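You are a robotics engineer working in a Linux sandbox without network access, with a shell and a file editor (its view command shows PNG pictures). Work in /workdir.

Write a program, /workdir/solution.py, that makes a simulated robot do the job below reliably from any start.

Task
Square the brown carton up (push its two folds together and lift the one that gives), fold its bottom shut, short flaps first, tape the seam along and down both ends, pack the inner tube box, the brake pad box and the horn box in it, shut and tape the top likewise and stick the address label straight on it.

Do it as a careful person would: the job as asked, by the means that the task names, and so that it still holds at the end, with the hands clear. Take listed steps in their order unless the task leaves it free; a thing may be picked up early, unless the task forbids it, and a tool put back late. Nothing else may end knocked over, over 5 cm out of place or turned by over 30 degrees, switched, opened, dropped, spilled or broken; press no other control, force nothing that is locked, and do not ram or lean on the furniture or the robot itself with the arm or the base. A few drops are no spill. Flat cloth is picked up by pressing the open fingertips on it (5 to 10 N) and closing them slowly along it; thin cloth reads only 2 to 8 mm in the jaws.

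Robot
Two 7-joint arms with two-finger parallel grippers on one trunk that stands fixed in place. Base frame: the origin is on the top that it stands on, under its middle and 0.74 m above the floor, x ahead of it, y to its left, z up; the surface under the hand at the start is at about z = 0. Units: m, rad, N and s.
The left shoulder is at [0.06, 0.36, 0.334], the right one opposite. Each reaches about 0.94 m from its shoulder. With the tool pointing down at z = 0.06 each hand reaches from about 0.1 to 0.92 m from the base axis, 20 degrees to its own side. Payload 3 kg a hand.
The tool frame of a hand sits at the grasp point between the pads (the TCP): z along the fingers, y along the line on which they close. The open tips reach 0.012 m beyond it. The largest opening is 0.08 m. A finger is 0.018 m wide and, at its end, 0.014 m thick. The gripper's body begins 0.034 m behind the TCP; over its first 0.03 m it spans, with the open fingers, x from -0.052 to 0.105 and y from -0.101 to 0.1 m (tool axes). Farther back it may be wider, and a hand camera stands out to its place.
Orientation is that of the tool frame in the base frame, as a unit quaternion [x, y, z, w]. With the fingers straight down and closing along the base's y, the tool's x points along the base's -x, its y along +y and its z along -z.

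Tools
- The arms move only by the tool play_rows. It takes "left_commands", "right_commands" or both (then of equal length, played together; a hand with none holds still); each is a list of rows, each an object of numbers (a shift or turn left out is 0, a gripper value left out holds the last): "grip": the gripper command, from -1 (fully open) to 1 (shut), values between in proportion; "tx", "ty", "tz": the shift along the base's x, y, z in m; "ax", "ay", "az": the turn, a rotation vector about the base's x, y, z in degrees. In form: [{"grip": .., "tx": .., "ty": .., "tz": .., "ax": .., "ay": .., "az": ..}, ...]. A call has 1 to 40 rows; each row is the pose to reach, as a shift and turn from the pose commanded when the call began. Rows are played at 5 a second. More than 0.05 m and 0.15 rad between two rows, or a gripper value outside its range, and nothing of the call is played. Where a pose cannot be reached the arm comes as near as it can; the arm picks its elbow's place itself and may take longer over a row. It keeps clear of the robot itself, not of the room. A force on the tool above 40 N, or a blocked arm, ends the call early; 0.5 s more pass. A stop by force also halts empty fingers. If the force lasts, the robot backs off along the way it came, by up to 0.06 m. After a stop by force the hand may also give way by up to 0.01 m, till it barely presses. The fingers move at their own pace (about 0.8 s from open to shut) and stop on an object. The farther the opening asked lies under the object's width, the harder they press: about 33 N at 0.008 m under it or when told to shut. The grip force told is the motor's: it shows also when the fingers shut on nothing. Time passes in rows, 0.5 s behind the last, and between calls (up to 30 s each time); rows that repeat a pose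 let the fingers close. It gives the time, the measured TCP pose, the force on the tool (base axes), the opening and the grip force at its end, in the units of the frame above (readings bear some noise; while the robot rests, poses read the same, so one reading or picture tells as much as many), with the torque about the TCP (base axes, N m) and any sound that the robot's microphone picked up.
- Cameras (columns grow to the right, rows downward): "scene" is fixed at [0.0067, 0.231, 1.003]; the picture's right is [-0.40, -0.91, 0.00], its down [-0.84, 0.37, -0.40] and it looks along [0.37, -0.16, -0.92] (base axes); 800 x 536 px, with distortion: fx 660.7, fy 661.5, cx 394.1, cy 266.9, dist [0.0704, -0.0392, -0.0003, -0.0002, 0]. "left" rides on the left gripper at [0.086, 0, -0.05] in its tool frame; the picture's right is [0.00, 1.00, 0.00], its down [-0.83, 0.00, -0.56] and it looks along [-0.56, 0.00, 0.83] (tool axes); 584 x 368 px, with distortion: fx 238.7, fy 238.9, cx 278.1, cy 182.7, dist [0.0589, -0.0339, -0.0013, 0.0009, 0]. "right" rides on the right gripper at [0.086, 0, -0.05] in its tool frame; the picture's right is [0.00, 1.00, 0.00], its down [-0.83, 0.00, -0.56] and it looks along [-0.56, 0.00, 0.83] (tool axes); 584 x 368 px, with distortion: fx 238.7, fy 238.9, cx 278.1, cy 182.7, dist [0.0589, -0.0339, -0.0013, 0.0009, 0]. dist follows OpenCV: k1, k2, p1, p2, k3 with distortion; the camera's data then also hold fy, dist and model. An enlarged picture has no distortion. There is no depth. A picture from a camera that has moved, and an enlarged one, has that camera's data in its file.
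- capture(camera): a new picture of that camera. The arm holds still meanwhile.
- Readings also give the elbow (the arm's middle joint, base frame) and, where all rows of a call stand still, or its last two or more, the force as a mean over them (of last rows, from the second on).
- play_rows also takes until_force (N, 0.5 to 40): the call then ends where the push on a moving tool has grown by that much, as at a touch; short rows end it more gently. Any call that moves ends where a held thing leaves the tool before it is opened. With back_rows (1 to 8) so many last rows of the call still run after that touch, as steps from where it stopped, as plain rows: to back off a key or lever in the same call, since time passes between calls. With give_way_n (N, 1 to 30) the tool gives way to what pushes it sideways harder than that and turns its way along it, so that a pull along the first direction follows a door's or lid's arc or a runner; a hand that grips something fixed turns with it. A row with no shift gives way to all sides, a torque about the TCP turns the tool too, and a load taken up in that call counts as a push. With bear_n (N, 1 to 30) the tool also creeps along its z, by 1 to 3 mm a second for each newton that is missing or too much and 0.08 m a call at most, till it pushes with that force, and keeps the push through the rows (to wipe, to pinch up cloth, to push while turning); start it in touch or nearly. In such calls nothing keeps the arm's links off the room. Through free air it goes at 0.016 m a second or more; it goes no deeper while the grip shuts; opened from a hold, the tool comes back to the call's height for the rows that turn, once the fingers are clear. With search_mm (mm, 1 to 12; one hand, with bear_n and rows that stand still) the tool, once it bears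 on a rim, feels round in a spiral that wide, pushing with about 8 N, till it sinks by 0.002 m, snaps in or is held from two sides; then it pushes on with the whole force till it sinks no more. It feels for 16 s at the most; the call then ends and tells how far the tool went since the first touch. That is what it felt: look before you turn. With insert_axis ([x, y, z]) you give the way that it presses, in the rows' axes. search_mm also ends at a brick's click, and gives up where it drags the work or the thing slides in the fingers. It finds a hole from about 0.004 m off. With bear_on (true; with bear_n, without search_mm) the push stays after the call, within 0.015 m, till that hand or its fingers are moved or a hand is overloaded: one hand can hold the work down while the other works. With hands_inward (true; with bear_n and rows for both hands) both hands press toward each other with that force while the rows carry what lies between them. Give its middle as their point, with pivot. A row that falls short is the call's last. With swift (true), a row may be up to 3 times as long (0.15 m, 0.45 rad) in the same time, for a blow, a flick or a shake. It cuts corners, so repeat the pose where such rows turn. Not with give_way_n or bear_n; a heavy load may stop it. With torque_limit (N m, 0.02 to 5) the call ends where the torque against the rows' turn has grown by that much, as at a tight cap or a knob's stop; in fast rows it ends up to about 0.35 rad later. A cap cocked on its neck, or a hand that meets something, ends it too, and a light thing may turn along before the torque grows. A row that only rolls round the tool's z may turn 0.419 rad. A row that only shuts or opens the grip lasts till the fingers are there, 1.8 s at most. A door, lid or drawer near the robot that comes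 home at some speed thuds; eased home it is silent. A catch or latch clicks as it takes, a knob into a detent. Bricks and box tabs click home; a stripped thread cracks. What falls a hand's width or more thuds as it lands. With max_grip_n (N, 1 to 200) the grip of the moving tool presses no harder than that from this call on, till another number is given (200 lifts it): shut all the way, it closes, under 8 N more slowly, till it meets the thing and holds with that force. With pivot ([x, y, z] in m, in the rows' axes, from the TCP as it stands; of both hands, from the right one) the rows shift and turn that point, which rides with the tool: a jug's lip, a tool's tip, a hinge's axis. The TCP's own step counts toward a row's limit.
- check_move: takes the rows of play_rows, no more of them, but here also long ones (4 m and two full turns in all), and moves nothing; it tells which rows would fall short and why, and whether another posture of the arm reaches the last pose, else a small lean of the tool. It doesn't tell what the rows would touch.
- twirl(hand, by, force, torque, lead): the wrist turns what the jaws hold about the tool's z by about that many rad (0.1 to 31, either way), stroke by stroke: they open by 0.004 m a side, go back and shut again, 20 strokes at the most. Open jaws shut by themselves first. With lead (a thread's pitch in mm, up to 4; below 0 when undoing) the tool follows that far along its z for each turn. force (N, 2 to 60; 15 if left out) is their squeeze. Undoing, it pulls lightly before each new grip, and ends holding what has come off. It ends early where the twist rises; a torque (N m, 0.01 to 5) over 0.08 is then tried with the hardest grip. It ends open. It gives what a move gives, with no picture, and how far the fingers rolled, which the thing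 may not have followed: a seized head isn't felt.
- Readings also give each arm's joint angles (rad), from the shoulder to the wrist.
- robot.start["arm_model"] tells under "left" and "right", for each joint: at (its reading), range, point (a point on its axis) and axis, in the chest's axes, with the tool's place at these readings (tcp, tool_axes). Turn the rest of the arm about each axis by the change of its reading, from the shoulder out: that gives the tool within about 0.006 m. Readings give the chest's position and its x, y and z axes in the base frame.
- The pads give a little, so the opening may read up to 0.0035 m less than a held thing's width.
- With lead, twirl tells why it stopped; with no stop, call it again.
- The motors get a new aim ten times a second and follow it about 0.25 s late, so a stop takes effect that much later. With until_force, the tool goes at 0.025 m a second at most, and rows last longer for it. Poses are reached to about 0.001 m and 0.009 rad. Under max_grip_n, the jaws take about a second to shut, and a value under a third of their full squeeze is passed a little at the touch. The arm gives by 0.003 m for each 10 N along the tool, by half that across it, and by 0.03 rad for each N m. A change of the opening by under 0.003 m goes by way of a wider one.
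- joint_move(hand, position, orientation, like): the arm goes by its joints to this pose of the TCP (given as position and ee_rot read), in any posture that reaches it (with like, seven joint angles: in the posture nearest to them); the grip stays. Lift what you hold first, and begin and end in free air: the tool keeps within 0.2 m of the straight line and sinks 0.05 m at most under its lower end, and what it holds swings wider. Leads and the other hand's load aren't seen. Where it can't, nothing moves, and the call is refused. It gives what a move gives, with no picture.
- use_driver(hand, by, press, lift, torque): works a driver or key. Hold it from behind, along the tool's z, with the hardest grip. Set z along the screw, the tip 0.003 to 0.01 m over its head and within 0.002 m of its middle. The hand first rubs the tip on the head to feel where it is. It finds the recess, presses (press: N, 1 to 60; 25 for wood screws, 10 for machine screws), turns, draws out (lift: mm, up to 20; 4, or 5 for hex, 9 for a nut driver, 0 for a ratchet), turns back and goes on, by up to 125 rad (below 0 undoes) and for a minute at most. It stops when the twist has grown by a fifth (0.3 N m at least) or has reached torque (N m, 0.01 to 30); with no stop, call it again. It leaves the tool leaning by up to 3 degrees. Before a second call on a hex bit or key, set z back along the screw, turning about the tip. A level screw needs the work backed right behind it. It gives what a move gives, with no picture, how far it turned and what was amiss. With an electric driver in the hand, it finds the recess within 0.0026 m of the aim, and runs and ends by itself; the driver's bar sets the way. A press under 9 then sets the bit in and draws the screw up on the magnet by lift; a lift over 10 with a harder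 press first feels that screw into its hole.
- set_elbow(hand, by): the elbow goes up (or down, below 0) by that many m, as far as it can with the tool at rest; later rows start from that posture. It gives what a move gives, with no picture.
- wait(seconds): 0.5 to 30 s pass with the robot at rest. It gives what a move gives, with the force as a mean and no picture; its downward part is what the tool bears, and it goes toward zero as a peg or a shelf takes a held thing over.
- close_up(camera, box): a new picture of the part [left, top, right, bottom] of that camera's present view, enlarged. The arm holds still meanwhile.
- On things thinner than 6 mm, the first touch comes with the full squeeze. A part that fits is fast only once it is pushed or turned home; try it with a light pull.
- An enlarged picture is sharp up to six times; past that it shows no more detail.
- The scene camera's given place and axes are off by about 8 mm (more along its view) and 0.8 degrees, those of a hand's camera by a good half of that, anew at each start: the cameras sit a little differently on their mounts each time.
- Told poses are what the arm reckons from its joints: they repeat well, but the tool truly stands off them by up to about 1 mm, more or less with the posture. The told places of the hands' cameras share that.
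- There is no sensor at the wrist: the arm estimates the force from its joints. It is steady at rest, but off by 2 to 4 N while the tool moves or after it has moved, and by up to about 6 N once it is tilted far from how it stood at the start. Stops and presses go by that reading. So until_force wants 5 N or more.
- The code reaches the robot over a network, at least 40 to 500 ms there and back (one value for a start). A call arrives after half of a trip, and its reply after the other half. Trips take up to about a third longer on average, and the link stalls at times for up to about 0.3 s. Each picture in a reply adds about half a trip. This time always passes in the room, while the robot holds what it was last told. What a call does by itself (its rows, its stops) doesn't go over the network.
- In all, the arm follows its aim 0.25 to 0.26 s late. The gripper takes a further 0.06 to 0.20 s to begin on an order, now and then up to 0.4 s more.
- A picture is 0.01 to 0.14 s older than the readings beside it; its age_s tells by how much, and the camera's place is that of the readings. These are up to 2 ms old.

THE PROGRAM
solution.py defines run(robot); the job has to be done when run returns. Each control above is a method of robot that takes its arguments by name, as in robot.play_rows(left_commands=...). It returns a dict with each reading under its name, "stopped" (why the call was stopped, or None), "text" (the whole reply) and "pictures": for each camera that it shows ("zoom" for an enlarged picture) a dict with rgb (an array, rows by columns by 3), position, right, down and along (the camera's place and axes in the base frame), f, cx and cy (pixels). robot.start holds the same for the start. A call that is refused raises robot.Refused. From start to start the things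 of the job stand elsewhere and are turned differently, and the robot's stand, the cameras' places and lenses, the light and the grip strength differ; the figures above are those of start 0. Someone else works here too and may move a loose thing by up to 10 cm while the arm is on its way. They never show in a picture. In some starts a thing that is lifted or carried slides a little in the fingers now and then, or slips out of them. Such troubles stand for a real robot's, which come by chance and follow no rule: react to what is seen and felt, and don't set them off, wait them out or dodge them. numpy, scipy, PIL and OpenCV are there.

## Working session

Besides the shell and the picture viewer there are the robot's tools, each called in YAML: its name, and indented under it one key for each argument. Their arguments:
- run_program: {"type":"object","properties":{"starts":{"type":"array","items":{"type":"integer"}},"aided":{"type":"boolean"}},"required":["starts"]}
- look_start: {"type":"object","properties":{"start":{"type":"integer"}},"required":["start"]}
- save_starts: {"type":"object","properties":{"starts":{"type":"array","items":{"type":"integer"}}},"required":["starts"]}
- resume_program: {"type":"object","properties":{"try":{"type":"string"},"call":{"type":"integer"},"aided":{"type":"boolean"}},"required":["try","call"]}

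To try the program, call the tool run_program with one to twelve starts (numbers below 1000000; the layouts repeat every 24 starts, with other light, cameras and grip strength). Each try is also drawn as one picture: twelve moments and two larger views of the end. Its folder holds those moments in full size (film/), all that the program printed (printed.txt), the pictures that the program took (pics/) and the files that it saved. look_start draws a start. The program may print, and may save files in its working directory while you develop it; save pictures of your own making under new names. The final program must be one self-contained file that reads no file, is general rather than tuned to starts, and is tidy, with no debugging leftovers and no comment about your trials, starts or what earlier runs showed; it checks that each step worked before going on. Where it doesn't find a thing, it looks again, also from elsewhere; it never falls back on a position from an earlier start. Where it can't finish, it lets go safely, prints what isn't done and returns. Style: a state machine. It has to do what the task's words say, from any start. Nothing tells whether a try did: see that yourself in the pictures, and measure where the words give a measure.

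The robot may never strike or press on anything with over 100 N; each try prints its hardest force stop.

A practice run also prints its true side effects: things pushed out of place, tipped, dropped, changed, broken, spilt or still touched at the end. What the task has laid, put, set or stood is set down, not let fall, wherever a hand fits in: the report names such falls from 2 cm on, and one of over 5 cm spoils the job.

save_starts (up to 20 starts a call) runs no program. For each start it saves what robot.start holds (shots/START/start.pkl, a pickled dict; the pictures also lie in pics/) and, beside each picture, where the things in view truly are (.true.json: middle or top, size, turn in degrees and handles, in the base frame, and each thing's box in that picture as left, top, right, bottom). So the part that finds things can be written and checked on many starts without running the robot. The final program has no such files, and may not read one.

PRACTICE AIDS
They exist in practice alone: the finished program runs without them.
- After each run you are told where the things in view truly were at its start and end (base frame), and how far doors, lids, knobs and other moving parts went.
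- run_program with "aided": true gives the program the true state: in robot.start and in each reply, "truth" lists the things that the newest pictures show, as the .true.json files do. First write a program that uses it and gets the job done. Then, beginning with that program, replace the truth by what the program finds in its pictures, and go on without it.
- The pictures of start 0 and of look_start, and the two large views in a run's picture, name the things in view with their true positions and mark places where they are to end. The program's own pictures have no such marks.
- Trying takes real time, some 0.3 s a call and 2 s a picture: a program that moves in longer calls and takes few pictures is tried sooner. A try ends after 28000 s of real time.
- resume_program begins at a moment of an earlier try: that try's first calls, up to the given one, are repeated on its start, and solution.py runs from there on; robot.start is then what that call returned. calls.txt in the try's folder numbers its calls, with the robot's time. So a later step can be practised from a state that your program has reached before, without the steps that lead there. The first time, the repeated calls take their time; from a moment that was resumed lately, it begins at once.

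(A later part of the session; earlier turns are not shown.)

```bash
cd /workdir && sed -n 1,380p src/job.py
```

```text
SPOT = vec(0.274, 0, 0)
WORK_ZONE = lattice(np.arange(0.15, 0.43, 0.02), np.arange(-0.225, 0.22, 0.02), 0.02).reshape(-1, 3)
NOTHING = np.zeros((0, 3))
ROBOT_FEET = np.concatenate([disc(0.02, y, 0.1, 0.03) for y in (-0.36, 0, 0.36)])
# The angles that the flaps are bent to, and those at which they come to rest.
SPREAD = {"long": (106, -53), "short": (120, -62)}
OVERFOLD = ((132, 68), (122, 59))
# The seconds for which a fold is held, so that its crease sets.
CREASING = 5
# The roller's press, which alone keeps the carton from following the tape while the left hand changes its hold.
ROLLER_PRESS = 16
# The push at which open fingers stop on their way down round a thing.
TOUCH = 15
# The legs of a drag; it meets the thing slowly.
DRAGGING = (2, 0.025), (3, 0.003), (5, 0.008), (6, 0.025)
# The state to go back to when one has failed, if not the same.
RETRY = {"square": "make_room", "tape": "check_tape", "check_tape": "fold_long"}
MOST_STEPS, MOST_FAILURES = 90, 5


def room_to(blocks, points):
    return min(block.distance(points).min() for block in blocks)


def hand_points(plan):
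    finger = np.concatenate([FINGER_SKIN, FINGER_SKIN @ MIRROR, HAND_SKIN])
    return np.concatenate([pose.p + finger @ pose.R.T for path in plan.values() for pose in path])


class Handler(Looker):
    """The ways of handling things that several steps share."""

    def __init__(self, robot):
        super().__init__(robot)
        self.held, self.holding, self.set_by = {}, {}, {}
        self.gun_home = self.handle_seen = None

    def begin(self, name, options, need=0.0, **limits):
        """Go to the start of the best plan for work on a thing, and make sure that the thing is still there."""
        plan = self.approach(options, need, **limits)
        self.confirm(name, list(plan))
        return plan

    def begin_on_carton(self, options, whole=False, **limits):
        instead = {"carton": self.carton.body() if whole else None}
        return self.begin("carton", options, -0.005, touching=("carton",), instead=instead, **limits)

    def follow(self, plan, *legs):
        """Play a plan in legs: the waypoint that each ends before, the length of its steps, the seconds to stay."""
        first = 1
        for last, step, *stay in legs:
            paths = {h: path[first:last] for h, path in plan.items() if path[first:last]}
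            self.go(**paths, step=step, spin=min(0.13, 7 * step), hold=1)
            if stay:
                self.wait(*stay)
            first = last

    def expect(self, carton, *others):
        """Look whether the carton is now as expected, or like one of the others."""
        self.note("carton", carton)
        return self.find("carton", others=others)

    def centre(self, spot=SPOT, within=0.012):
        """Shift the carton to the spot, square to the robot, if it is not there."""
        carton, goal = self.carton, self.carton.aligned(spot)
        if (np.abs([*(carton.p - goal.p)[:2], carton.yaw - goal.yaw]) > within * vec(1, 2, 6)).any():
            awkward = self.choose(shift_plans(carton, goal), ("carton",), {"carton": None}, 0.006)[0] < 0.005
            plans = shift_plans(carton, goal, awkward)
            plan = self.begin_on_carton(plans, tries=64, enough=0.015 if awkward else 0.025)
            self.follow(plan, (2, 0.02), (3, 0.006), (-1, 0.008), (None, 0.03))
            self.expect(goal, carton)

    def crowds(self, name):
        return room_to(self.things[name].blocks(name).values(), WORK_ZONE) < 0.004

    def grasp(self, hand, name, way, load, widths):
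        """Go down round a thing and close on it; a touch may end that way a little early."""
        if self.move(**{hand: way}, step=0.015, hold=1, until_force=TOUCH) and stride(self.aim[hand], way[-1]) > 0.2:
            raise Trouble("the fingers did not get round the " + name)
        self.grip(hand, SHUT)
        if not widths[0] < self.width(hand) < widths[1]:
            self.grip(hand, OPEN)
            raise Trouble("the fingers missed the " + name)
        thing, pose = self.things[name], self.aim[hand]
        self.held[hand], self.load[hand] = name, load
        self.holding[hand] = Pose((pose.p - thing.p) @ thing.R, thing.R.T @ pose.R)
        self.forget(name)

    def holds(self, hand):
        if self.width(hand) < 0.008:
            raise Trouble("the %s has slipped out" % self.held[hand])

    def release(self, hand, grip):
        self.holds(hand)
        self.grip(hand, grip)
        self.load[hand] = []
        del self.held[hand]

    def pick_box(self, name, grasps, hands=HANDS):
        """Pick a box up; gives the hand."""
        plans = pick_plans(self.things[name], grasps, hands)
        (hand, path), = self.begin(name, plans, touching=(name,), tries=250, enough=0.015).items()
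        self.grasp(hand, name, path[1:], BOX_LOAD, (0.024, 0.076))
        self.go(**{hand: [pose.moved(0) for pose in path[1::-1]]}, step=0.02)
        self.holds(hand)
        return hand

    def packable(self, name, thing, margin):
        """Whether a box that stands like this can be picked up in its turn, with the open carton at the spot."""
        instead = dict.fromkeys(list(PACKING)[:list(PACKING).index(name) + 1])
        if self.carton.end == 0:
            flaps = {kind: rest for kind, (_, rest) in SPREAD.items()}
            instead["carton"] = Carton(SPOT + 0.015 * Y, UPRIGHT).folded(**flaps).block()
        plans = pick_plans(thing, [(0, PACKING[name][3], 0)])
        return self.choose(plans, instead=instead, enough=margin + 0.001)[0] > margin

    def free_places(self, name, keep_clear, spacing):
        """Places on the bare table for a box, the nearest first."""
        box = self.things[name]
        grid = lattice(np.arange(0.12, 0.67, 0.025), np.arange(-0.7, 0.72, 0.025), box.p[2]).reshape(-1, 3)
        for hand in HANDS:
            grid = grid[np.linalg.norm((grid - SHOULDER[hand])[:, :2], axis=1) > 0.25]
        for block in self.gun_home.blocks("gun").values():
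            grid = grid[np.min([block.distance(grid + d * Y) for d in (0, 0.06, 0.12, 0.18)], 0) > 0.09]
        others = [block for key, block in self.blocks.items() if key not in ("leaflet", "carton")]
        for p in sorted(grid[self.blocks["leaflet"].distance(grid) > 0.13], key=lambda p: np.linalg.norm(p - box.p)):
            for yaw in (0, 90, 45, 135):
                place = box.placed(p, turn(Z, rad(yaw)))
                points = place.points()
                clear = place.block().distance(keep_clear).min() > 0.02
                if clear and room_to(others, points) > spacing and self.on_table(points):
                    yield place

    def set_box_down(self, hand, keep_clear):
        """Set the held box on a free place from which it can be packed; failing that, within the other hand's reach."""
        name, hold = self.held[hand], self.holding[hand]
        wishes = ((keep_clear, 0.045, lambda place: self.packable(name, place, 0.018)),
                  (keep_clear, 0.025, lambda place: self.packable(name, place, 0.012)),
                  (keep_clear, 0.025, lambda place: self.packable(name, place, 0.007)),
                  (self.carton.points(), 0.045, lambda place: self.ease(place, (other(hand),), 12) > 0.014))
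        for clear, spacing, suits in wishes:
            for place in self.free_places(name, clear, spacing):
                poses = [hold.on(place.p + 0.001 * Z, turn(Z, end) @ place.R) for end in (0, math.pi)]
                plans = [{hand: lifted(hand, pose)[::-1] + [pose]} for pose in poses]
                room, plan, tracks = self.choose(plans, enough=0.016)
                if room > 0.015 and suits(place):
                    self.enter(plan, tracks)
                    self.move(**{hand: plan[hand][1:]}, step=0.012, hold=1)
                    self.release(hand, OPEN)
                    self.note(name, place)
                    self.set_by[name] = hand
                    return self.go(**{hand: plan[hand][1::-1]}, step=0.02)
        raise Trouble("there is no free place for the " + name)

    def ease(self, box, hands, tries=60):
        """The room that these hands have to pick a box up."""
        own = {name: None for name in BOXES if self.things[name] is box}
        return self.choose(pick_plans(box, any_grasps(box), hands), instead=own, enough=0.015, tries=tries)[0]

    def draw_out(self, name):
        """Slide a box by its top to where a grasp fits, away from the nearer arm's base."""
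        box = self.things[name]
        out = min((box.p - shoulder for shoulder in SHOULDER.values()), key=np.linalg.norm)
        self.forget(name)
        goals = [box.placed(box.p + far * heading(way), box.R) for far in (0.04, 0.07, 0.1) for way in range(0, 360, 30)
                 if heading(way) @ out > -0.02]
        goals = [goal for goal in goals if self.on_table(goal.points())
                 and room_to(self.blocks.values(), np.linspace(box.points(), goal.points(), 4)) > 0.008]
        goal = max([box] + goals, key=lambda goal: self.ease(goal, HANDS, 40))
        self.note(name, box)
        if goal is not box:
            spots = [vec(along * box.size[0], 0, box.p[2] - 0.002) for along in (0, 0.28, -0.28)]
            plans = drag_plans(box, goal, spots, SHUT, (0, 20, -20, 40, -30))
            self.follow(self.begin(name, plans, touching=(name,), tries=len(plans), enough=0.015), *DRAGGING)
            self.note(name, goal)
        return self.find(name, ("left",))

    def move_box(self, names, keep_clear):
        """Move the one of these boxes that is the easiest to get at; a second time, rather with the other hand."""
        name = max(names, key=lambda name: self.ease(self.things[name], HANDS))
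        box = self.find(name, ("left",))
        if self.ease(box, HANDS, 250) < 0.011:
            box = self.draw_out(name)
        hand, need = (other(self.set_by[name]), 0.008) if name in self.set_by else ("left", 0.014)
        hands = (hand,) if self.ease(box, (hand,), 24) > need else HANDS
        self.set_box_down(self.pick_box(name, any_grasps(box), hands), keep_clear)

    def gun_in_reach(self, gun, margin, idle=HOLDING):
        """Whether the right hand can pick the gun up from there while the left one holds the carton."""
        instead = {**gun.blocks("gun"), "carton": None}
        return self.choose([{"right": gun_path(gun)}], gun.solids, instead, margin + 0.001, idle=idle)[0] > margin

    def fetch_gun(self, hand):
        gun = self.things["gun"]
        path = self.begin("gun", [{hand: gun_path(gun)}], -0.005, touching=gun.solids)[hand]
        self.grasp(hand, "gun", path[1:2], gun_load(), (0.012, 0.028))
        self.handle_seen = self.handle_width(hand)
        self.go(**{hand: path[2]}, step=0.01)
        self.go(**{hand: path[3:]}, step=0.02)
        return self.gun_grip(hand)

    def gun_grip(self, hand):
        """The hand's pose on the held gun, whose head may sink between the pads; the load follows it."""
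        self.holds(hand)
        grown = 1 - self.handle_seen / max(self.handle_width(hand), 0.001)
        if grown < -0.3:
            raise Trouble("the gun has turned in the fingers")
        sunk = np.interp(grown, (-0.3, 0, 0.38, 0.56, 0.76), (-16, 0, 20.5, 26.3, 33))
        grip = Pose(GRIP.p, turn(Y, -rad(sunk)) @ GRIP.R)
        self.load[hand] = gun_load(grip)
        return grip

    def bare(self, places, keep_clear, margin):
        """Those of these places for the gun that are on the table and clear of the other things and of some points."""
        taken = np.concatenate([thing.points() for name, thing in self.things.items() if name != "gun"] + [keep_clear])
        return (place for place in places
                if room_to(place.blocks("gun").values(), taken) > margin and self.on_table(place.points()))

    def gun_places(self, keep_clear):
        """Free places for the gun, those nearest to its first place first."""
        shifts = itertools.product(np.arange(-0.024, 0.13, 0.012), np.arange(0.024, -0.25, -0.012))
        places = (self.gun_home.varied((*shift, 0)) for shift in sorted(shifts, key=np.linalg.norm))
        return self.bare(places, keep_clear, 0.012)

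    def astray(self, gun):
        """How far the gun is from its own place; a turn counts too."""
        home = self.gun_home
        return max(np.linalg.norm(gun.middle - home.middle), 0.1 * np.linalg.norm(rotvec(gun.R @ home.R.T)))

    def home_places(self):
        return list(itertools.takewhile(lambda place: self.astray(place) < 0.035, self.gun_places(NOTHING)))

    def lay_gun(self, hand, keep_clear=None):
        """Lay the gun in its own place; failing that, or with points to keep clear, where it is easy to pick up."""
        idle = PARKED if keep_clear is None or hand == "left" else HOLDING
        easy = (place for place in self.gun_places(NOTHING if keep_clear is None else keep_clear)
                if self.gun_in_reach(place, 0.014, idle))
        for group in (self.home_places() if keep_clear is None else [], easy, easy, easy):
            if self.gun_down(hand, list(itertools.islice(group, 25))):
                return
        self.shed_gun(hand, ("right",))
        if hand == "right":
            raise Trouble("there is no good place for the gun")

    def gun_down(self, hand, places, grip=GRIP, **contact):
        """Let go of the gun at the best of these places; gives whether the hand could reach one."""
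        plans = gun_down_plans(hand, places, grip)
        room, plan, tracks = self.choose(plans, enough=0.012, tries=25)
        if room > 0.004:
            self.enter(plan, tracks)
            self.follow(plan, (3, 0.015))
            self.move(**{hand: plan[hand][3]}, step=0.006, hold=1, **contact)
            self.release(hand, OPEN)
            self.note("gun", places[plans.index(plan)])
            self.go(**{hand: plan[hand][4]})
        return room > 0.004

    def shed_gun(self, hand, takers=HANDS):
        """Set the gun down nearby, so that it settles toward its plate where a taker can get at it."""
        gun = self.things["gun"]
        spots = [vec(x, y, 0) for x in (0.25, 0.32, 0.39, 0.46) for y in np.arange(-0.65, 0.66, 0.05)]
        for spot in sorted(spots, key=lambda spot: np.linalg.norm(spot - gun.middle)):
            places = self.bare([Gun(spot, rad(yaw)) for yaw in range(0, 360, 30)], ROBOT_FEET, 0.04)
            places = [place for place in places
                      if all(self.gun_taker(Gun(spot, place.yaw + off), 0.008, takers) for off in (-0.3, 0.3))]
            if self.gun_down(hand, [way for place in places for way in tipped(gun, place)], self.holding[hand],
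                             until_force=TOUCH):
                return
        raise Trouble("there is no free place for the gun")

    def handle_room(self, gun):
        return self.choose(fallen_gun_plans(gun), Gun.solids, gun.blocks("gun"), 0.012, 24)[0]

    def slide_gun(self):
        """Slide the gun by the top of its roll to the nearest place where a hand has room at its handle."""
        gun = self.things["gun"]
        others = [block for key, block in self.blocks.items() if key not in Gun.solids]
        need = min(room_to(others, gun.outskirts()) - 0.004, 0.01)
        goals = [gun.placed(gun.p + far * heading(way), gun.R)
                 for far in (0.06, 0.12, 0.18, 0.25, 0.32) for way in range(0, 360, 15)]
        goals = [goal for goal in self.bare(goals, ROBOT_FEET, 0.005) if goal.outskirts()[:, 0].min() > 0.1
                 and room_to(others, np.linspace(gun.outskirts(), goal.outskirts(), 9)) > need]
        for goal in sorted(goals, key=lambda goal: -min(self.handle_room(goal), 0.008))[:6]:
            crowns = [Pose(stage.crown, np.eye(3)) for stage in (gun, goal)]
            plans = drag_plans(*crowns, [0 * Z], gap(0.016), (0, 20, -20, 40))
            room, plan, tracks = self.choose(plans, Gun.solids, {"gun head": None}, 0.012, len(plans))
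            if room > 0.004:
                self.enter(plan, tracks)
                (hand, path), = plan.items()
                self.move(**{hand: [raised(path[2], 0.02), raised(path[2], -0.025)]}, step=0.005, until_force=7)
                deeper = self.pose(hand).p[2] - 0.003 - path[2].p[2]
                self.note("gun", goal)
                return self.go(**{hand: [raised(pose, deeper) for pose in path[2:]]}, step=0.008)
        raise Trouble("no hand gets at the gun")

    def retrieve(self, name):
        """Find a thing that has slipped out, however it has landed; the gun is made ready to be picked up as ever."""
        for _ in range(6):
            thing = self.find(name, others=self.things[name].mishaps())
            if name != "gun" or not thing.rolled and self.gun_taker(thing, 0.004):
                return
            if self.handle_room(thing) < 0.002:
                self.slide_gun()
                continue
            (hand, path), = self.approach(fallen_gun_plans(thing), touching=Gun.solids, tries=24, enough=0.012).items()
            self.grasp(hand, name, path[1:2], [], (0.012, 0.052))
            self.load[hand] = gun_load(self.holding[hand])
            self.go(**{hand: path[2:]}, step=0.012)
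            self.shed_gun(hand)
        raise Trouble("the gun does not come to lie on its plate")

    def gun_taker(self, gun, margin, hands=HANDS):
        """One of these hands that can pick the gun up from there, rather the right one, or None."""
        for hand in hands[::-1]:
            if self.choose([{hand: gun_path(gun)}], gun.solids, gun.blocks("gun"), margin + 0.001)[0] > margin:
                return hand
        return None

    def park_gun(self, keep_clear):
        """Where the right hand cannot get at the gun, the left one first brings it within reach."""
        if not self.gun_taker(self.find("gun", ("right",)), -0.004):
            self.retrieve("gun")
        hand = self.gun_taker(self.things["gun"], 0.004) or self.gun_taker(self.things["gun"], -0.004)
        self.fetch_gun(hand)
        self.lay_gun(hand, keep_clear if hand == "right" else NOTHING)

    def tidy_gun(self):
        """Park the gun if it is in the way or not at hand; gives whether it was."""
        misplaced = self.crowds("gun") or not self.gun_in_reach(self.things["gun"], 0.004)
        if misplaced:
            self.park_gun(WORK_ZONE)
        return misplaced

    def make_way(self, plans_for, xs, enough=0.01):
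        """Shift the carton to one of these distances from the robot if the coming plans lack room where it is."""
        def room(carton):
            return self.choose(plans_for(carton), ("carton",), {"carton": None}, enough, 20)[0]

        if room(self.carton) < enough:
            best = max((self.carton.aligned(x * X) for x in xs), key=room)
            if room(best) > room(self.carton) + 0.002:
                self.centre(best.p, 0.004)

    def hold_carton(self):
        """The left hand holds the carton down behind the gun."""
        u, plans = self.carton.along, []
        for tilt, camera in itertools.product((0, 15), (u, -u)):
            press = touch(self.carton.top(-0.06), Z, lean(-u, tilt, camera), OPEN)
            plans.append({"left": [raised(press, height) for height in (0.07, 0.01, -0.004)]})
        plan = self.approach(plans, -0.005, instead={"carton": self.carton.body()})
        self.follow(plan, (2, 0.02))
        self.move(left=plan["left"][2], step=0.003, hold=1)

    def flaps_shut(self, hands, *others):
        """Whether both long flaps are seen to be shut, and not sprung back."""
        shut = self.carton.folded(short=90, long=90)
        self.note("carton", shut)
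        sprung = [shut.folded(long=pair) for pair in ((48, 90), (90, 48), (48, 48))]
        return self.find("carton", hands, [*sprung, *others]).pair("long").min() > 75

    def lift(self, hand, height=0.09):
        self.busy.discard(hand)
        return self.move(**{hand: self.aim[hand].moved(height * Z)}, step=0.02)


class Job(Handler):
    """The state machine: each state does one step, checks it and gives the name of the next."""

    def __init__(self, robot):
        super().__init__(robot)
        self.to_pack = list(PACKING)
        self.lost = set()
        self.stuck = None

    def survey(self):
        self.blocks = {"leaflet": solid((0.53, -0.4, 0), (0.75, 0.3, 0.27)),
                       "things": solid((0, -0.6, 0), (0.65, 0.8, 0.1))}
        self.go(**{h: self.aim[h].moved(max(0.01, 0.38 - self.aim[h].p[2]) * Z, OPEN) for h in HANDS})
```

```bash
cd /workdir && sed -n 380,730p src/job.py
```

```text
        self.go(**{h: self.aim[h].moved(max(0.01, 0.38 - self.aim[h].p[2]) * Z, OPEN) for h in HANDS})
        self.survey_table()
        self.gun_home = self.things["gun"]
        return "make_room"

    def squaring_places(self):
        """Places for the flat carton, the cheapest first, with a plan, the points to be clear and what is on them."""
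        carton, movable = self.carton, {"gun": 0.5, **dict.fromkeys(BOXES, 0.12)}
        places = [carton.resting((x, y, 0), LYING) for x in (0.33, 0.315, 0.345, 0.3)
                  for y in np.arange(-0.18, 0.17, 0.015)]
        places += [carton] * bool(0.3 < carton.p[0] < 0.37 and abs(carton.yaw + math.pi / 2) < 0.12)
        crowding = {name for name in movable if self.crowds(name)}
        crowding |= {name for name in BOXES if not self.packable(name, self.things[name], 0.006)}
        crowding |= set() if self.gun_in_reach(self.things["gun"], 0.009) else {"gun"}
        found = []
        for place in places:
            dragged = [stage.points() for stage in carton.between(place, 3)[1:] if place is not carton]
            for cost, shift, plan in square_plans(place):
                points = np.concatenate([hand_points({h: path[2:-2:2] for h, path in plan.items()}),
                                         overfolded(place, shift).points()] + dragged)
                blocking = crowding | {name for name, thing in self.things.items()
                                       if name != "carton" and room_to(thing.blocks(name).values(), points) < 0.007}
                if all(name in movable for name in blocking):
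                    cost += sum(movable[name] for name in blocking) + 0.5 * abs(place.p[1] + 0.08 - shift)
                    cost += (place is not carton) * (0.1 + 0.5 * np.linalg.norm(place.p - carton.p))
                    found.append((cost + abs(place.p[0] - 0.335), place, plan, points, sorted(blocking)))
        return [entry[1:] for entry in sorted(found, key=lambda entry: entry[0])]

    def make_room(self):
        """Move what is in the way, and bring the flat carton to where both folds can be reached."""
        if self.carton.corner > 10:
            return "square"
        for place, plan, points, blocking in self.squaring_places():
            gone = {key: None for name in blocking + ["carton"] for key in self.things[name].blocks(name)}
            keep_clear = np.concatenate([points, WORK_ZONE])
            reached = self.choose([plan], instead=gone)[0] > 0.008
            if reached and ("gun" not in blocking or any(self.gun_places(keep_clear))):
                break
        else:
            raise Trouble("there is no room to square the carton up")
        boxes = [name for name in blocking if name in BOXES]
        if boxes:
            self.move_box(boxes, keep_clear)
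        elif blocking:
            self.park_gun(keep_clear)
        elif place is not self.carton:
            spots = [vec(along, across, 0.0058 - place.p[2]) for along in (0, 0.07, -0.07) for across in (0, 0.07)]
            self.follow(self.begin_on_carton(drag_plans(self.carton, place, spots, OPEN), tries=200), *DRAGGING)
            if np.linalg.norm(self.expect(place, self.carton).p - place.p) > 0.015:
                raise Trouble("the flat carton did not follow the fingers")
            return "square"
        return "make_room" if blocking else "square"

    def square(self):
        carton = self.carton
        others = [block for name, block in self.blocks.items() if name != "carton"]
        options = sorted(square_plans(carton), key=lambda o: o[0] + 0.5 * abs(carton.p[1] + 0.08 - o[1]))
        options = [option for option in options if room_to(others, overfolded(carton, option[1]).points()) > 0.002]
        plan = self.begin_on_carton([plan for _, _, plan in options], enough=0.015)
        shift = next(shift for _, shift, option in options if option is plan)
        self.follow(plan, (2, 0.03), (3, 0.01), (4, 0.003))
        if min(self.force("left") @ -carton.along, self.force("right") @ carton.along) < 3 and carton.corner < 10:
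            raise Trouble("the fingers missed the folds")
        lifted = len(plan["left"])
        self.follow({h: path[3:] for h, path in plan.items()}, (lifted - 4, 0.006), (lifted - 3, 0.03),
                    (lifted + 1, 0.006, CREASING), (None, 0.015))
        middle = carton.p + (shift - 0.08 * math.cos(rad(carton.corner))) * carton.along
        others = [Carton(middle + 0.08 * math.cos(rad(a)) * carton.along, carton.R, a) for a in (FLAT, 20, 45, 65)]
        if self.expect(Carton(middle, carton.R, 86), *others).corner < 78:
            raise Trouble("the carton did not stay square")
        return "invert"

    def quarter_turn(self, R, places, leans):
        def ways(start):
            return [(goal, plan) for goal in (start.resting(x * X, R) for x in places)
                    for plan in turn_plans(start, goal, leans)]

        self.make_way(lambda carton: [plan for _, plan in ways(carton)], (0.33, 0.3, SPOT[0]), 0.002)
        start, options = self.carton, ways(self.carton)
        plan = self.begin_on_carton([plan for _, plan in options], tries=20, enough=0.02)
        self.follow(plan, (2, 0.02), (3, 0.006), (4, 0.01), (-6, 0.02), (-2, 0.007), (-1, 0.008), (None, 0.03))
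        self.turned(next(goal for goal, option in options if option is plan), start)

    def turned(self, goal, start):
        if abs(self.expect(goal, start).R[2] @ goal.R[2]) < 0.9:
            raise Trouble("the carton did not turn over")

    def invert(self):
        if not self.carton.standing:
            self.quarter_turn(INVERTED, SPOT[:1], (0, 10, 20, -10))
        return "spread_long"

    def spread(self, kind):
        till, rest = SPREAD[kind]
        plan = self.begin_on_carton(spread_plans(self.carton, kind, till), whole=True)
        self.follow(plan, (2, 0.02), (9, 0.005, CREASING), (None, 0.015))
        if self.expect(self.carton.folded(**{kind: rest}), self.carton).pair(kind).max() > rest + 15:
            raise Trouble("the %s flaps did not stay open" % kind)

    def spread_long(self):
        self.centre()
        self.spread("long")
        return "spread_short" if self.carton.end and self.to_pack else "fold_short"

    def spread_short(self):
        self.centre()
        self.spread("short")
        return "pack"

    def fold_short(self):
        self.centre(within=0.025)
        till, rest = OVERFOLD[self.carton.end]
        plan = self.begin_on_carton(short_plans(self.carton, till), whole=True)
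        self.follow(plan, (2, 0.02), (-2, 0.005, CREASING), (None, 0.02))
        if self.expect(self.carton.folded(short=rest), self.carton).pair("short").min() < 40:
            raise Trouble("the short flaps did not stay in")
        return "fold_long"

    def fold_long(self):
        if self.tidy_gun():
            return "fold_long"
        self.centre()
        self.make_way(lambda carton: [{"right": tape_path(carton)}], (0.262, 0.25))
        carton = self.carton
        limits = dict(touching=("carton",), instead={"carton": carton.body()})
        gun_ways = [self.choose([{"right": path}], Gun.solids, limits["instead"], shared=7, idle=HOLDING)[2]
                    for path in (gun_path(self.things["gun"]), tape_path(carton))]
        if not all(gun_ways):
            raise Trouble("the gun is out of reach")
        later = {"left": swept("right", np.concatenate([way["right"][:10] for way in gun_ways]), gun_load())}
        near = self.choose(near_plans(carton), later=later, **limits)[2]
        closing = {"right": near and swept("left", near["left"])}
        plan = self.begin_on_carton(far_plans(carton), whole=True, later=closing)
        self.follow(plan, (2, 0.01), (11, 0.004), (None, 0.025))
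        self.busy = {"right"}
        plan = self.approach(near_plans(carton), -0.005, later=later, **limits)
        self.follow(plan, (2, 0.02), (-3, 0.004), (-1, 0.01), (None, 0.003))
        self.note("carton", carton.folded(short=90, long=90))
        self.busy = {"left"}
        self.go(right=self.aim["right"].moved(0.08 * Z + 0.04 * X), step=0.02)
        if not self.flaps_shut(("right",), carton.folded(short=90)):
            raise Trouble("the long flaps did not close")
        return "tape"

    def bring_gun(self, grip):
        """Carry the gun to the carton's left end; gives the hand's pose on it as it is there."""
        for _ in range(3):
            plan = {"right": tape_path(self.carton, grip)}
            self.approach([plan], -0.015, shared=10, instead={"carton": self.carton.body()})
            before, grip = grip, self.gun_grip("right")
            if stride(before, grip) < 0.6:
                return grip
        raise Trouble("the gun keeps turning in the fingers")

    def start_tape(self, grip, give):
        """Stick the tape to the left end wall and roll it up and onto the top; corrects the grip by what is felt."""
        legs = tape_legs(self.carton, grip, give)
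        self.go(right=legs["come"], step=0.02, hold=3)
        free, self.heard = self.force("right"), ""
        for deeper in np.outer((0, 0.002, 0.004, 0.007, 0.011), self.carton.along):
            self.go(right=legs["stick"][0].moved(deeper), step=0.005, hold=3)
            if "rip" in self.heard:
                break
        else:
            raise Trouble("the tape did not take hold")
        self.go(right=[pose.moved(deeper) for pose in legs["climb"]] + legs["round"], step=0.008)
        for _ in range(6):
            self.go(right=tape_legs(self.carton, grip)["press"], step=0.004, hold=3)
            excess = self.force("right")[2] - free[2] - ROLLER_PRESS
            if abs(excess) < 4:
                return self.go(right=tape_legs(self.carton, grip)["start"], step=0.008)
            grip.p[0] -= excess / 4500
        raise Trouble("the roller does not bear on the carton")

    def tape(self):
        self.find("gun", ("right",))
        grip = self.bring_gun(self.fetch_gun("right"))
        give = np.interp(self.reply["right_grip_force"], (21, 28, 40), (0.011, 0.007, 0.001))
        self.start_tape(grip, give)
        legs = tape_legs(self.carton, grip, give)
        self.busy = {"right"}
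        self.lift("left")
        self.park("left")
        self.go(right=legs["cross"], step=0.01, spin=0.05, hold=2)
        self.hold_carton()
        self.go(right=legs["descend"], step=0.006, spin=0.05, hold=1)
        self.heard = ""
        self.go(right=legs["cut"], step=0.008, spin=0.04, hold=1)
        if "snap" not in self.heard:
            self.go(right=legs["cut again"], step=0.002, spin=0.03, hold=2)
        self.go(right=legs["leave"], step=0.015)
        if "snap" not in self.heard:
            raise Trouble("the tape was not cut")
        self.lift("left")
        self.busy = set()
        self.lay_gun("right", None if self.carton.end else WORK_ZONE)
        return "check_tape"

    def check_tape(self):
        if not self.flaps_shut(HANDS):
            raise Trouble("the flaps have come open")
        if not all(self.taped(hand) for hand in HANDS):
            raise Trouble("the tape does not cover the seam and both ends")
        return "label" if self.carton.end else "lay_down"

    def lay_down(self):
        if self.tidy_gun():
            return "lay_down"
        if self.carton.standing and not self.carton.end:
            self.centre()
            self.quarter_turn(ON_BACK, (0.29, 0.31), (70, 80, 60))
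        return "stand_up"

    def stand_up(self):
        if self.carton.standing:
            return "spread_long" if self.carton.end else "lay_down"
        self.make_way(lambda carton: tip_plans(carton, carton.resting(SPOT, UPRIGHT)), (0.29, 0.262, 0.25))
        start, goal = self.carton, self.carton.resting(SPOT, UPRIGHT)
        self.follow(self.begin_on_carton(tip_plans(start, goal)), (3, 0.015), (-2, 0.01), (None, 0.025))
        self.turned(goal, start)
        return "spread_long"

    def pack(self):
        if not self.to_pack:
            return "fold_short"
        self.centre(within=0.03)
        name = self.to_pack[0]
        if not self.packable(name, self.find(name, ("left",)), 0.003):
            self.move_box([name], WORK_ZONE)
            return "pack"
        hand = self.pick_box(name, [(0, PACKING[name][3], 0)])
        plans = pack_plans(self.carton, name, self.things[name], hand)
        plan = self.begin("carton", plans, -0.005, instead={"carton": None})
        self.follow(plan, (2, 0.025), (3, 0.01))
        self.release(hand, gap(self.width(hand) + 0.01))
        self.go(**{hand: plan[hand][1]}, step=0.01)
        self.go(**{hand: plan[hand][0]})
        self.find("carton")
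        if not self.in_carton(name):
            raise Trouble("the %s is not in the carton" % name)
        self.to_pack.remove(name)
        return "pack"

    def label(self):
        self.centre(within=0.025)
        label, carton = self.find("label", ("left",)), self.carton
        scooping = dict(touching=label.solids, enough=0.015)
        laying = dict(touching=("carton",), instead={"carton": carton.body()}, enough=0.015)
        hand, face = max(itertools.product(HANDS, (1, -1)), key=lambda way: min(
            self.choose(scoop_plans(label, *way), **scooping)[0], self.choose(lay_plans(carton, *way), **laying)[0]))
        plan = self.begin("label", scoop_plans(label, hand, face), -0.005, **scooping)
        self.follow(plan, (2, 0.02), (8, 0.004), (9, 0.005), (None, 0.02))
        self.load[hand] = [(0, 0, z, 0.04) for z in (0.03, 0.08)]
        plan = self.approach(lay_plans(carton, hand, face), -0.005, **laying)
        self.follow(plan, (5, 0.005), (6, 0.02), (7, 0.003), (10, 0.005), (None, 0.02))
        self.load[hand] = []
        across = (plan[hand][0].p - carton.p) @ carton.across
        self.stuck = self.find_stuck(LABEL.placed(carton.top(0, across, 0.001), turn(Z, carton.yaw + math.pi / 2)))
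        return "press_label"

    def press_label(self):
        label = self.stuck
        plan = self.approach(press_plans(label), -0.005, touching=("carton",))
        self.follow(plan, (2, 0.02), (-1, 0.004), (None, 0.03))
        skew = math.degrees(self.find_stuck(label).yaw - self.find("carton").yaw) - 90
        if abs(skew) > 8:
            print("The label is %.0f degrees off straight." % abs(skew))
        return "put_back"

    def put_back(self):
        """Bring the gun back to its own place, from which the carton may have to give way; it may take both hands."""
        gun = self.find("gun", ("right",))
        if self.astray(gun) < 0.043:
            return "finish"
        self.centre(vec(0.29, max(self.gun_home.at(*GRIP.p)[1] + 0.27, self.carton.p[1]), 0))
        self.forget("gun")
        hand = max(HANDS[::-1], key=lambda h: min(self.choose(gun_down_plans(h, places), enough=0.008, tries=25)[0]
                                                  for places in (self.home_places(), [gun])))
        self.note("gun", gun)
        self.fetch_gun(hand)
        self.lay_gun(hand)
        if self.astray(self.things["gun"]) > self.astray(gun) - 0.005:
            raise Trouble("the gun does not get back to its place")
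        return "put_back"

    def finish(self):
        for hand in HANDS:
            self.park(hand)
        return "done"

    def recover(self):
        """Get the hands clear, look for what they have lost, put down what they hold, and look at the carton anew."""
        for hand in HANDS:
            if hand in self.held and self.width(hand) < 0.008:
                name, pose = self.held.pop(hand), self.pose(hand)
                thing, R = self.things[name], pose.R @ self.holding[hand].R.T
                p = pose.p - R @ self.holding[hand].p
                self.note(name, thing.placed(p, turn(Z, math.atan2(R[1, 0], R[0, 0]))).mishaps()[0])
                self.lost.add(name)
            if hand not in self.held:
                self.load[hand] = []
                self.grip(hand, gap(self.width(hand) + 0.02))
        self.busy = set()
        heights = {h: np.interp(self.aim[h].p[2], (0.1, 0.2, 0.4, 0.5), (0.18, 0.1, 0.09, 0)) for h in HANDS}
        self.move(**{h: self.aim[h].moved(heights[h] * Z) for h in HANDS}, step=0.02)
        try:
            if self.things:
                block = self.carton.block()
                self.blocks["carton"] = Block(block.p, block.R, block.size + 0.1)
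                self.find("carton", [h for h in HANDS if h not in self.held], self.carton.mishaps())
        finally:
            for hand, name in list(self.held.items()):
                if name != "gun":
                    self.set_box_down(hand, WORK_ZONE)
                elif stride(self.holding[hand], GRIP) > 0.5:
                    self.shed_gun(hand)
                else:
                    self.lay_gun(hand, WORK_ZONE)
        for name in list(self.lost):
            if name in self.to_pack and self.carton.end and self.in_carton(name):
                self.to_pack.remove(name)
            else:
                self.retrieve(name)
            self.lost.remove(name)

    def step(self, state):
        return getattr(self, state)()

    def run(self, state="survey"):
        failures, shaken = collections.Counter(), False
        for _ in range(MOST_STEPS):
            try:
                if shaken:
                    self.recover()
                failures[state], state, shaken = 0, self.step(state), False
            except (Trouble, self.robot.Refused) as trouble:
                print("%s: %s" % (state, trouble))
                failures[state] += 1
                if failures[state] >= MOST_FAILURES:
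                    break
                self.shunned += [self.latest] * (failures[state] > 1)
                state, shaken = RETRY.get(state, state), True
            if state == "done":
                return
        with contextlib.suppress(Trouble, self.robot.Refused):
            self.recover()
        print("Not done: the step %s and those after it." % state)


def run(robot):
    Job(robot).run()
```

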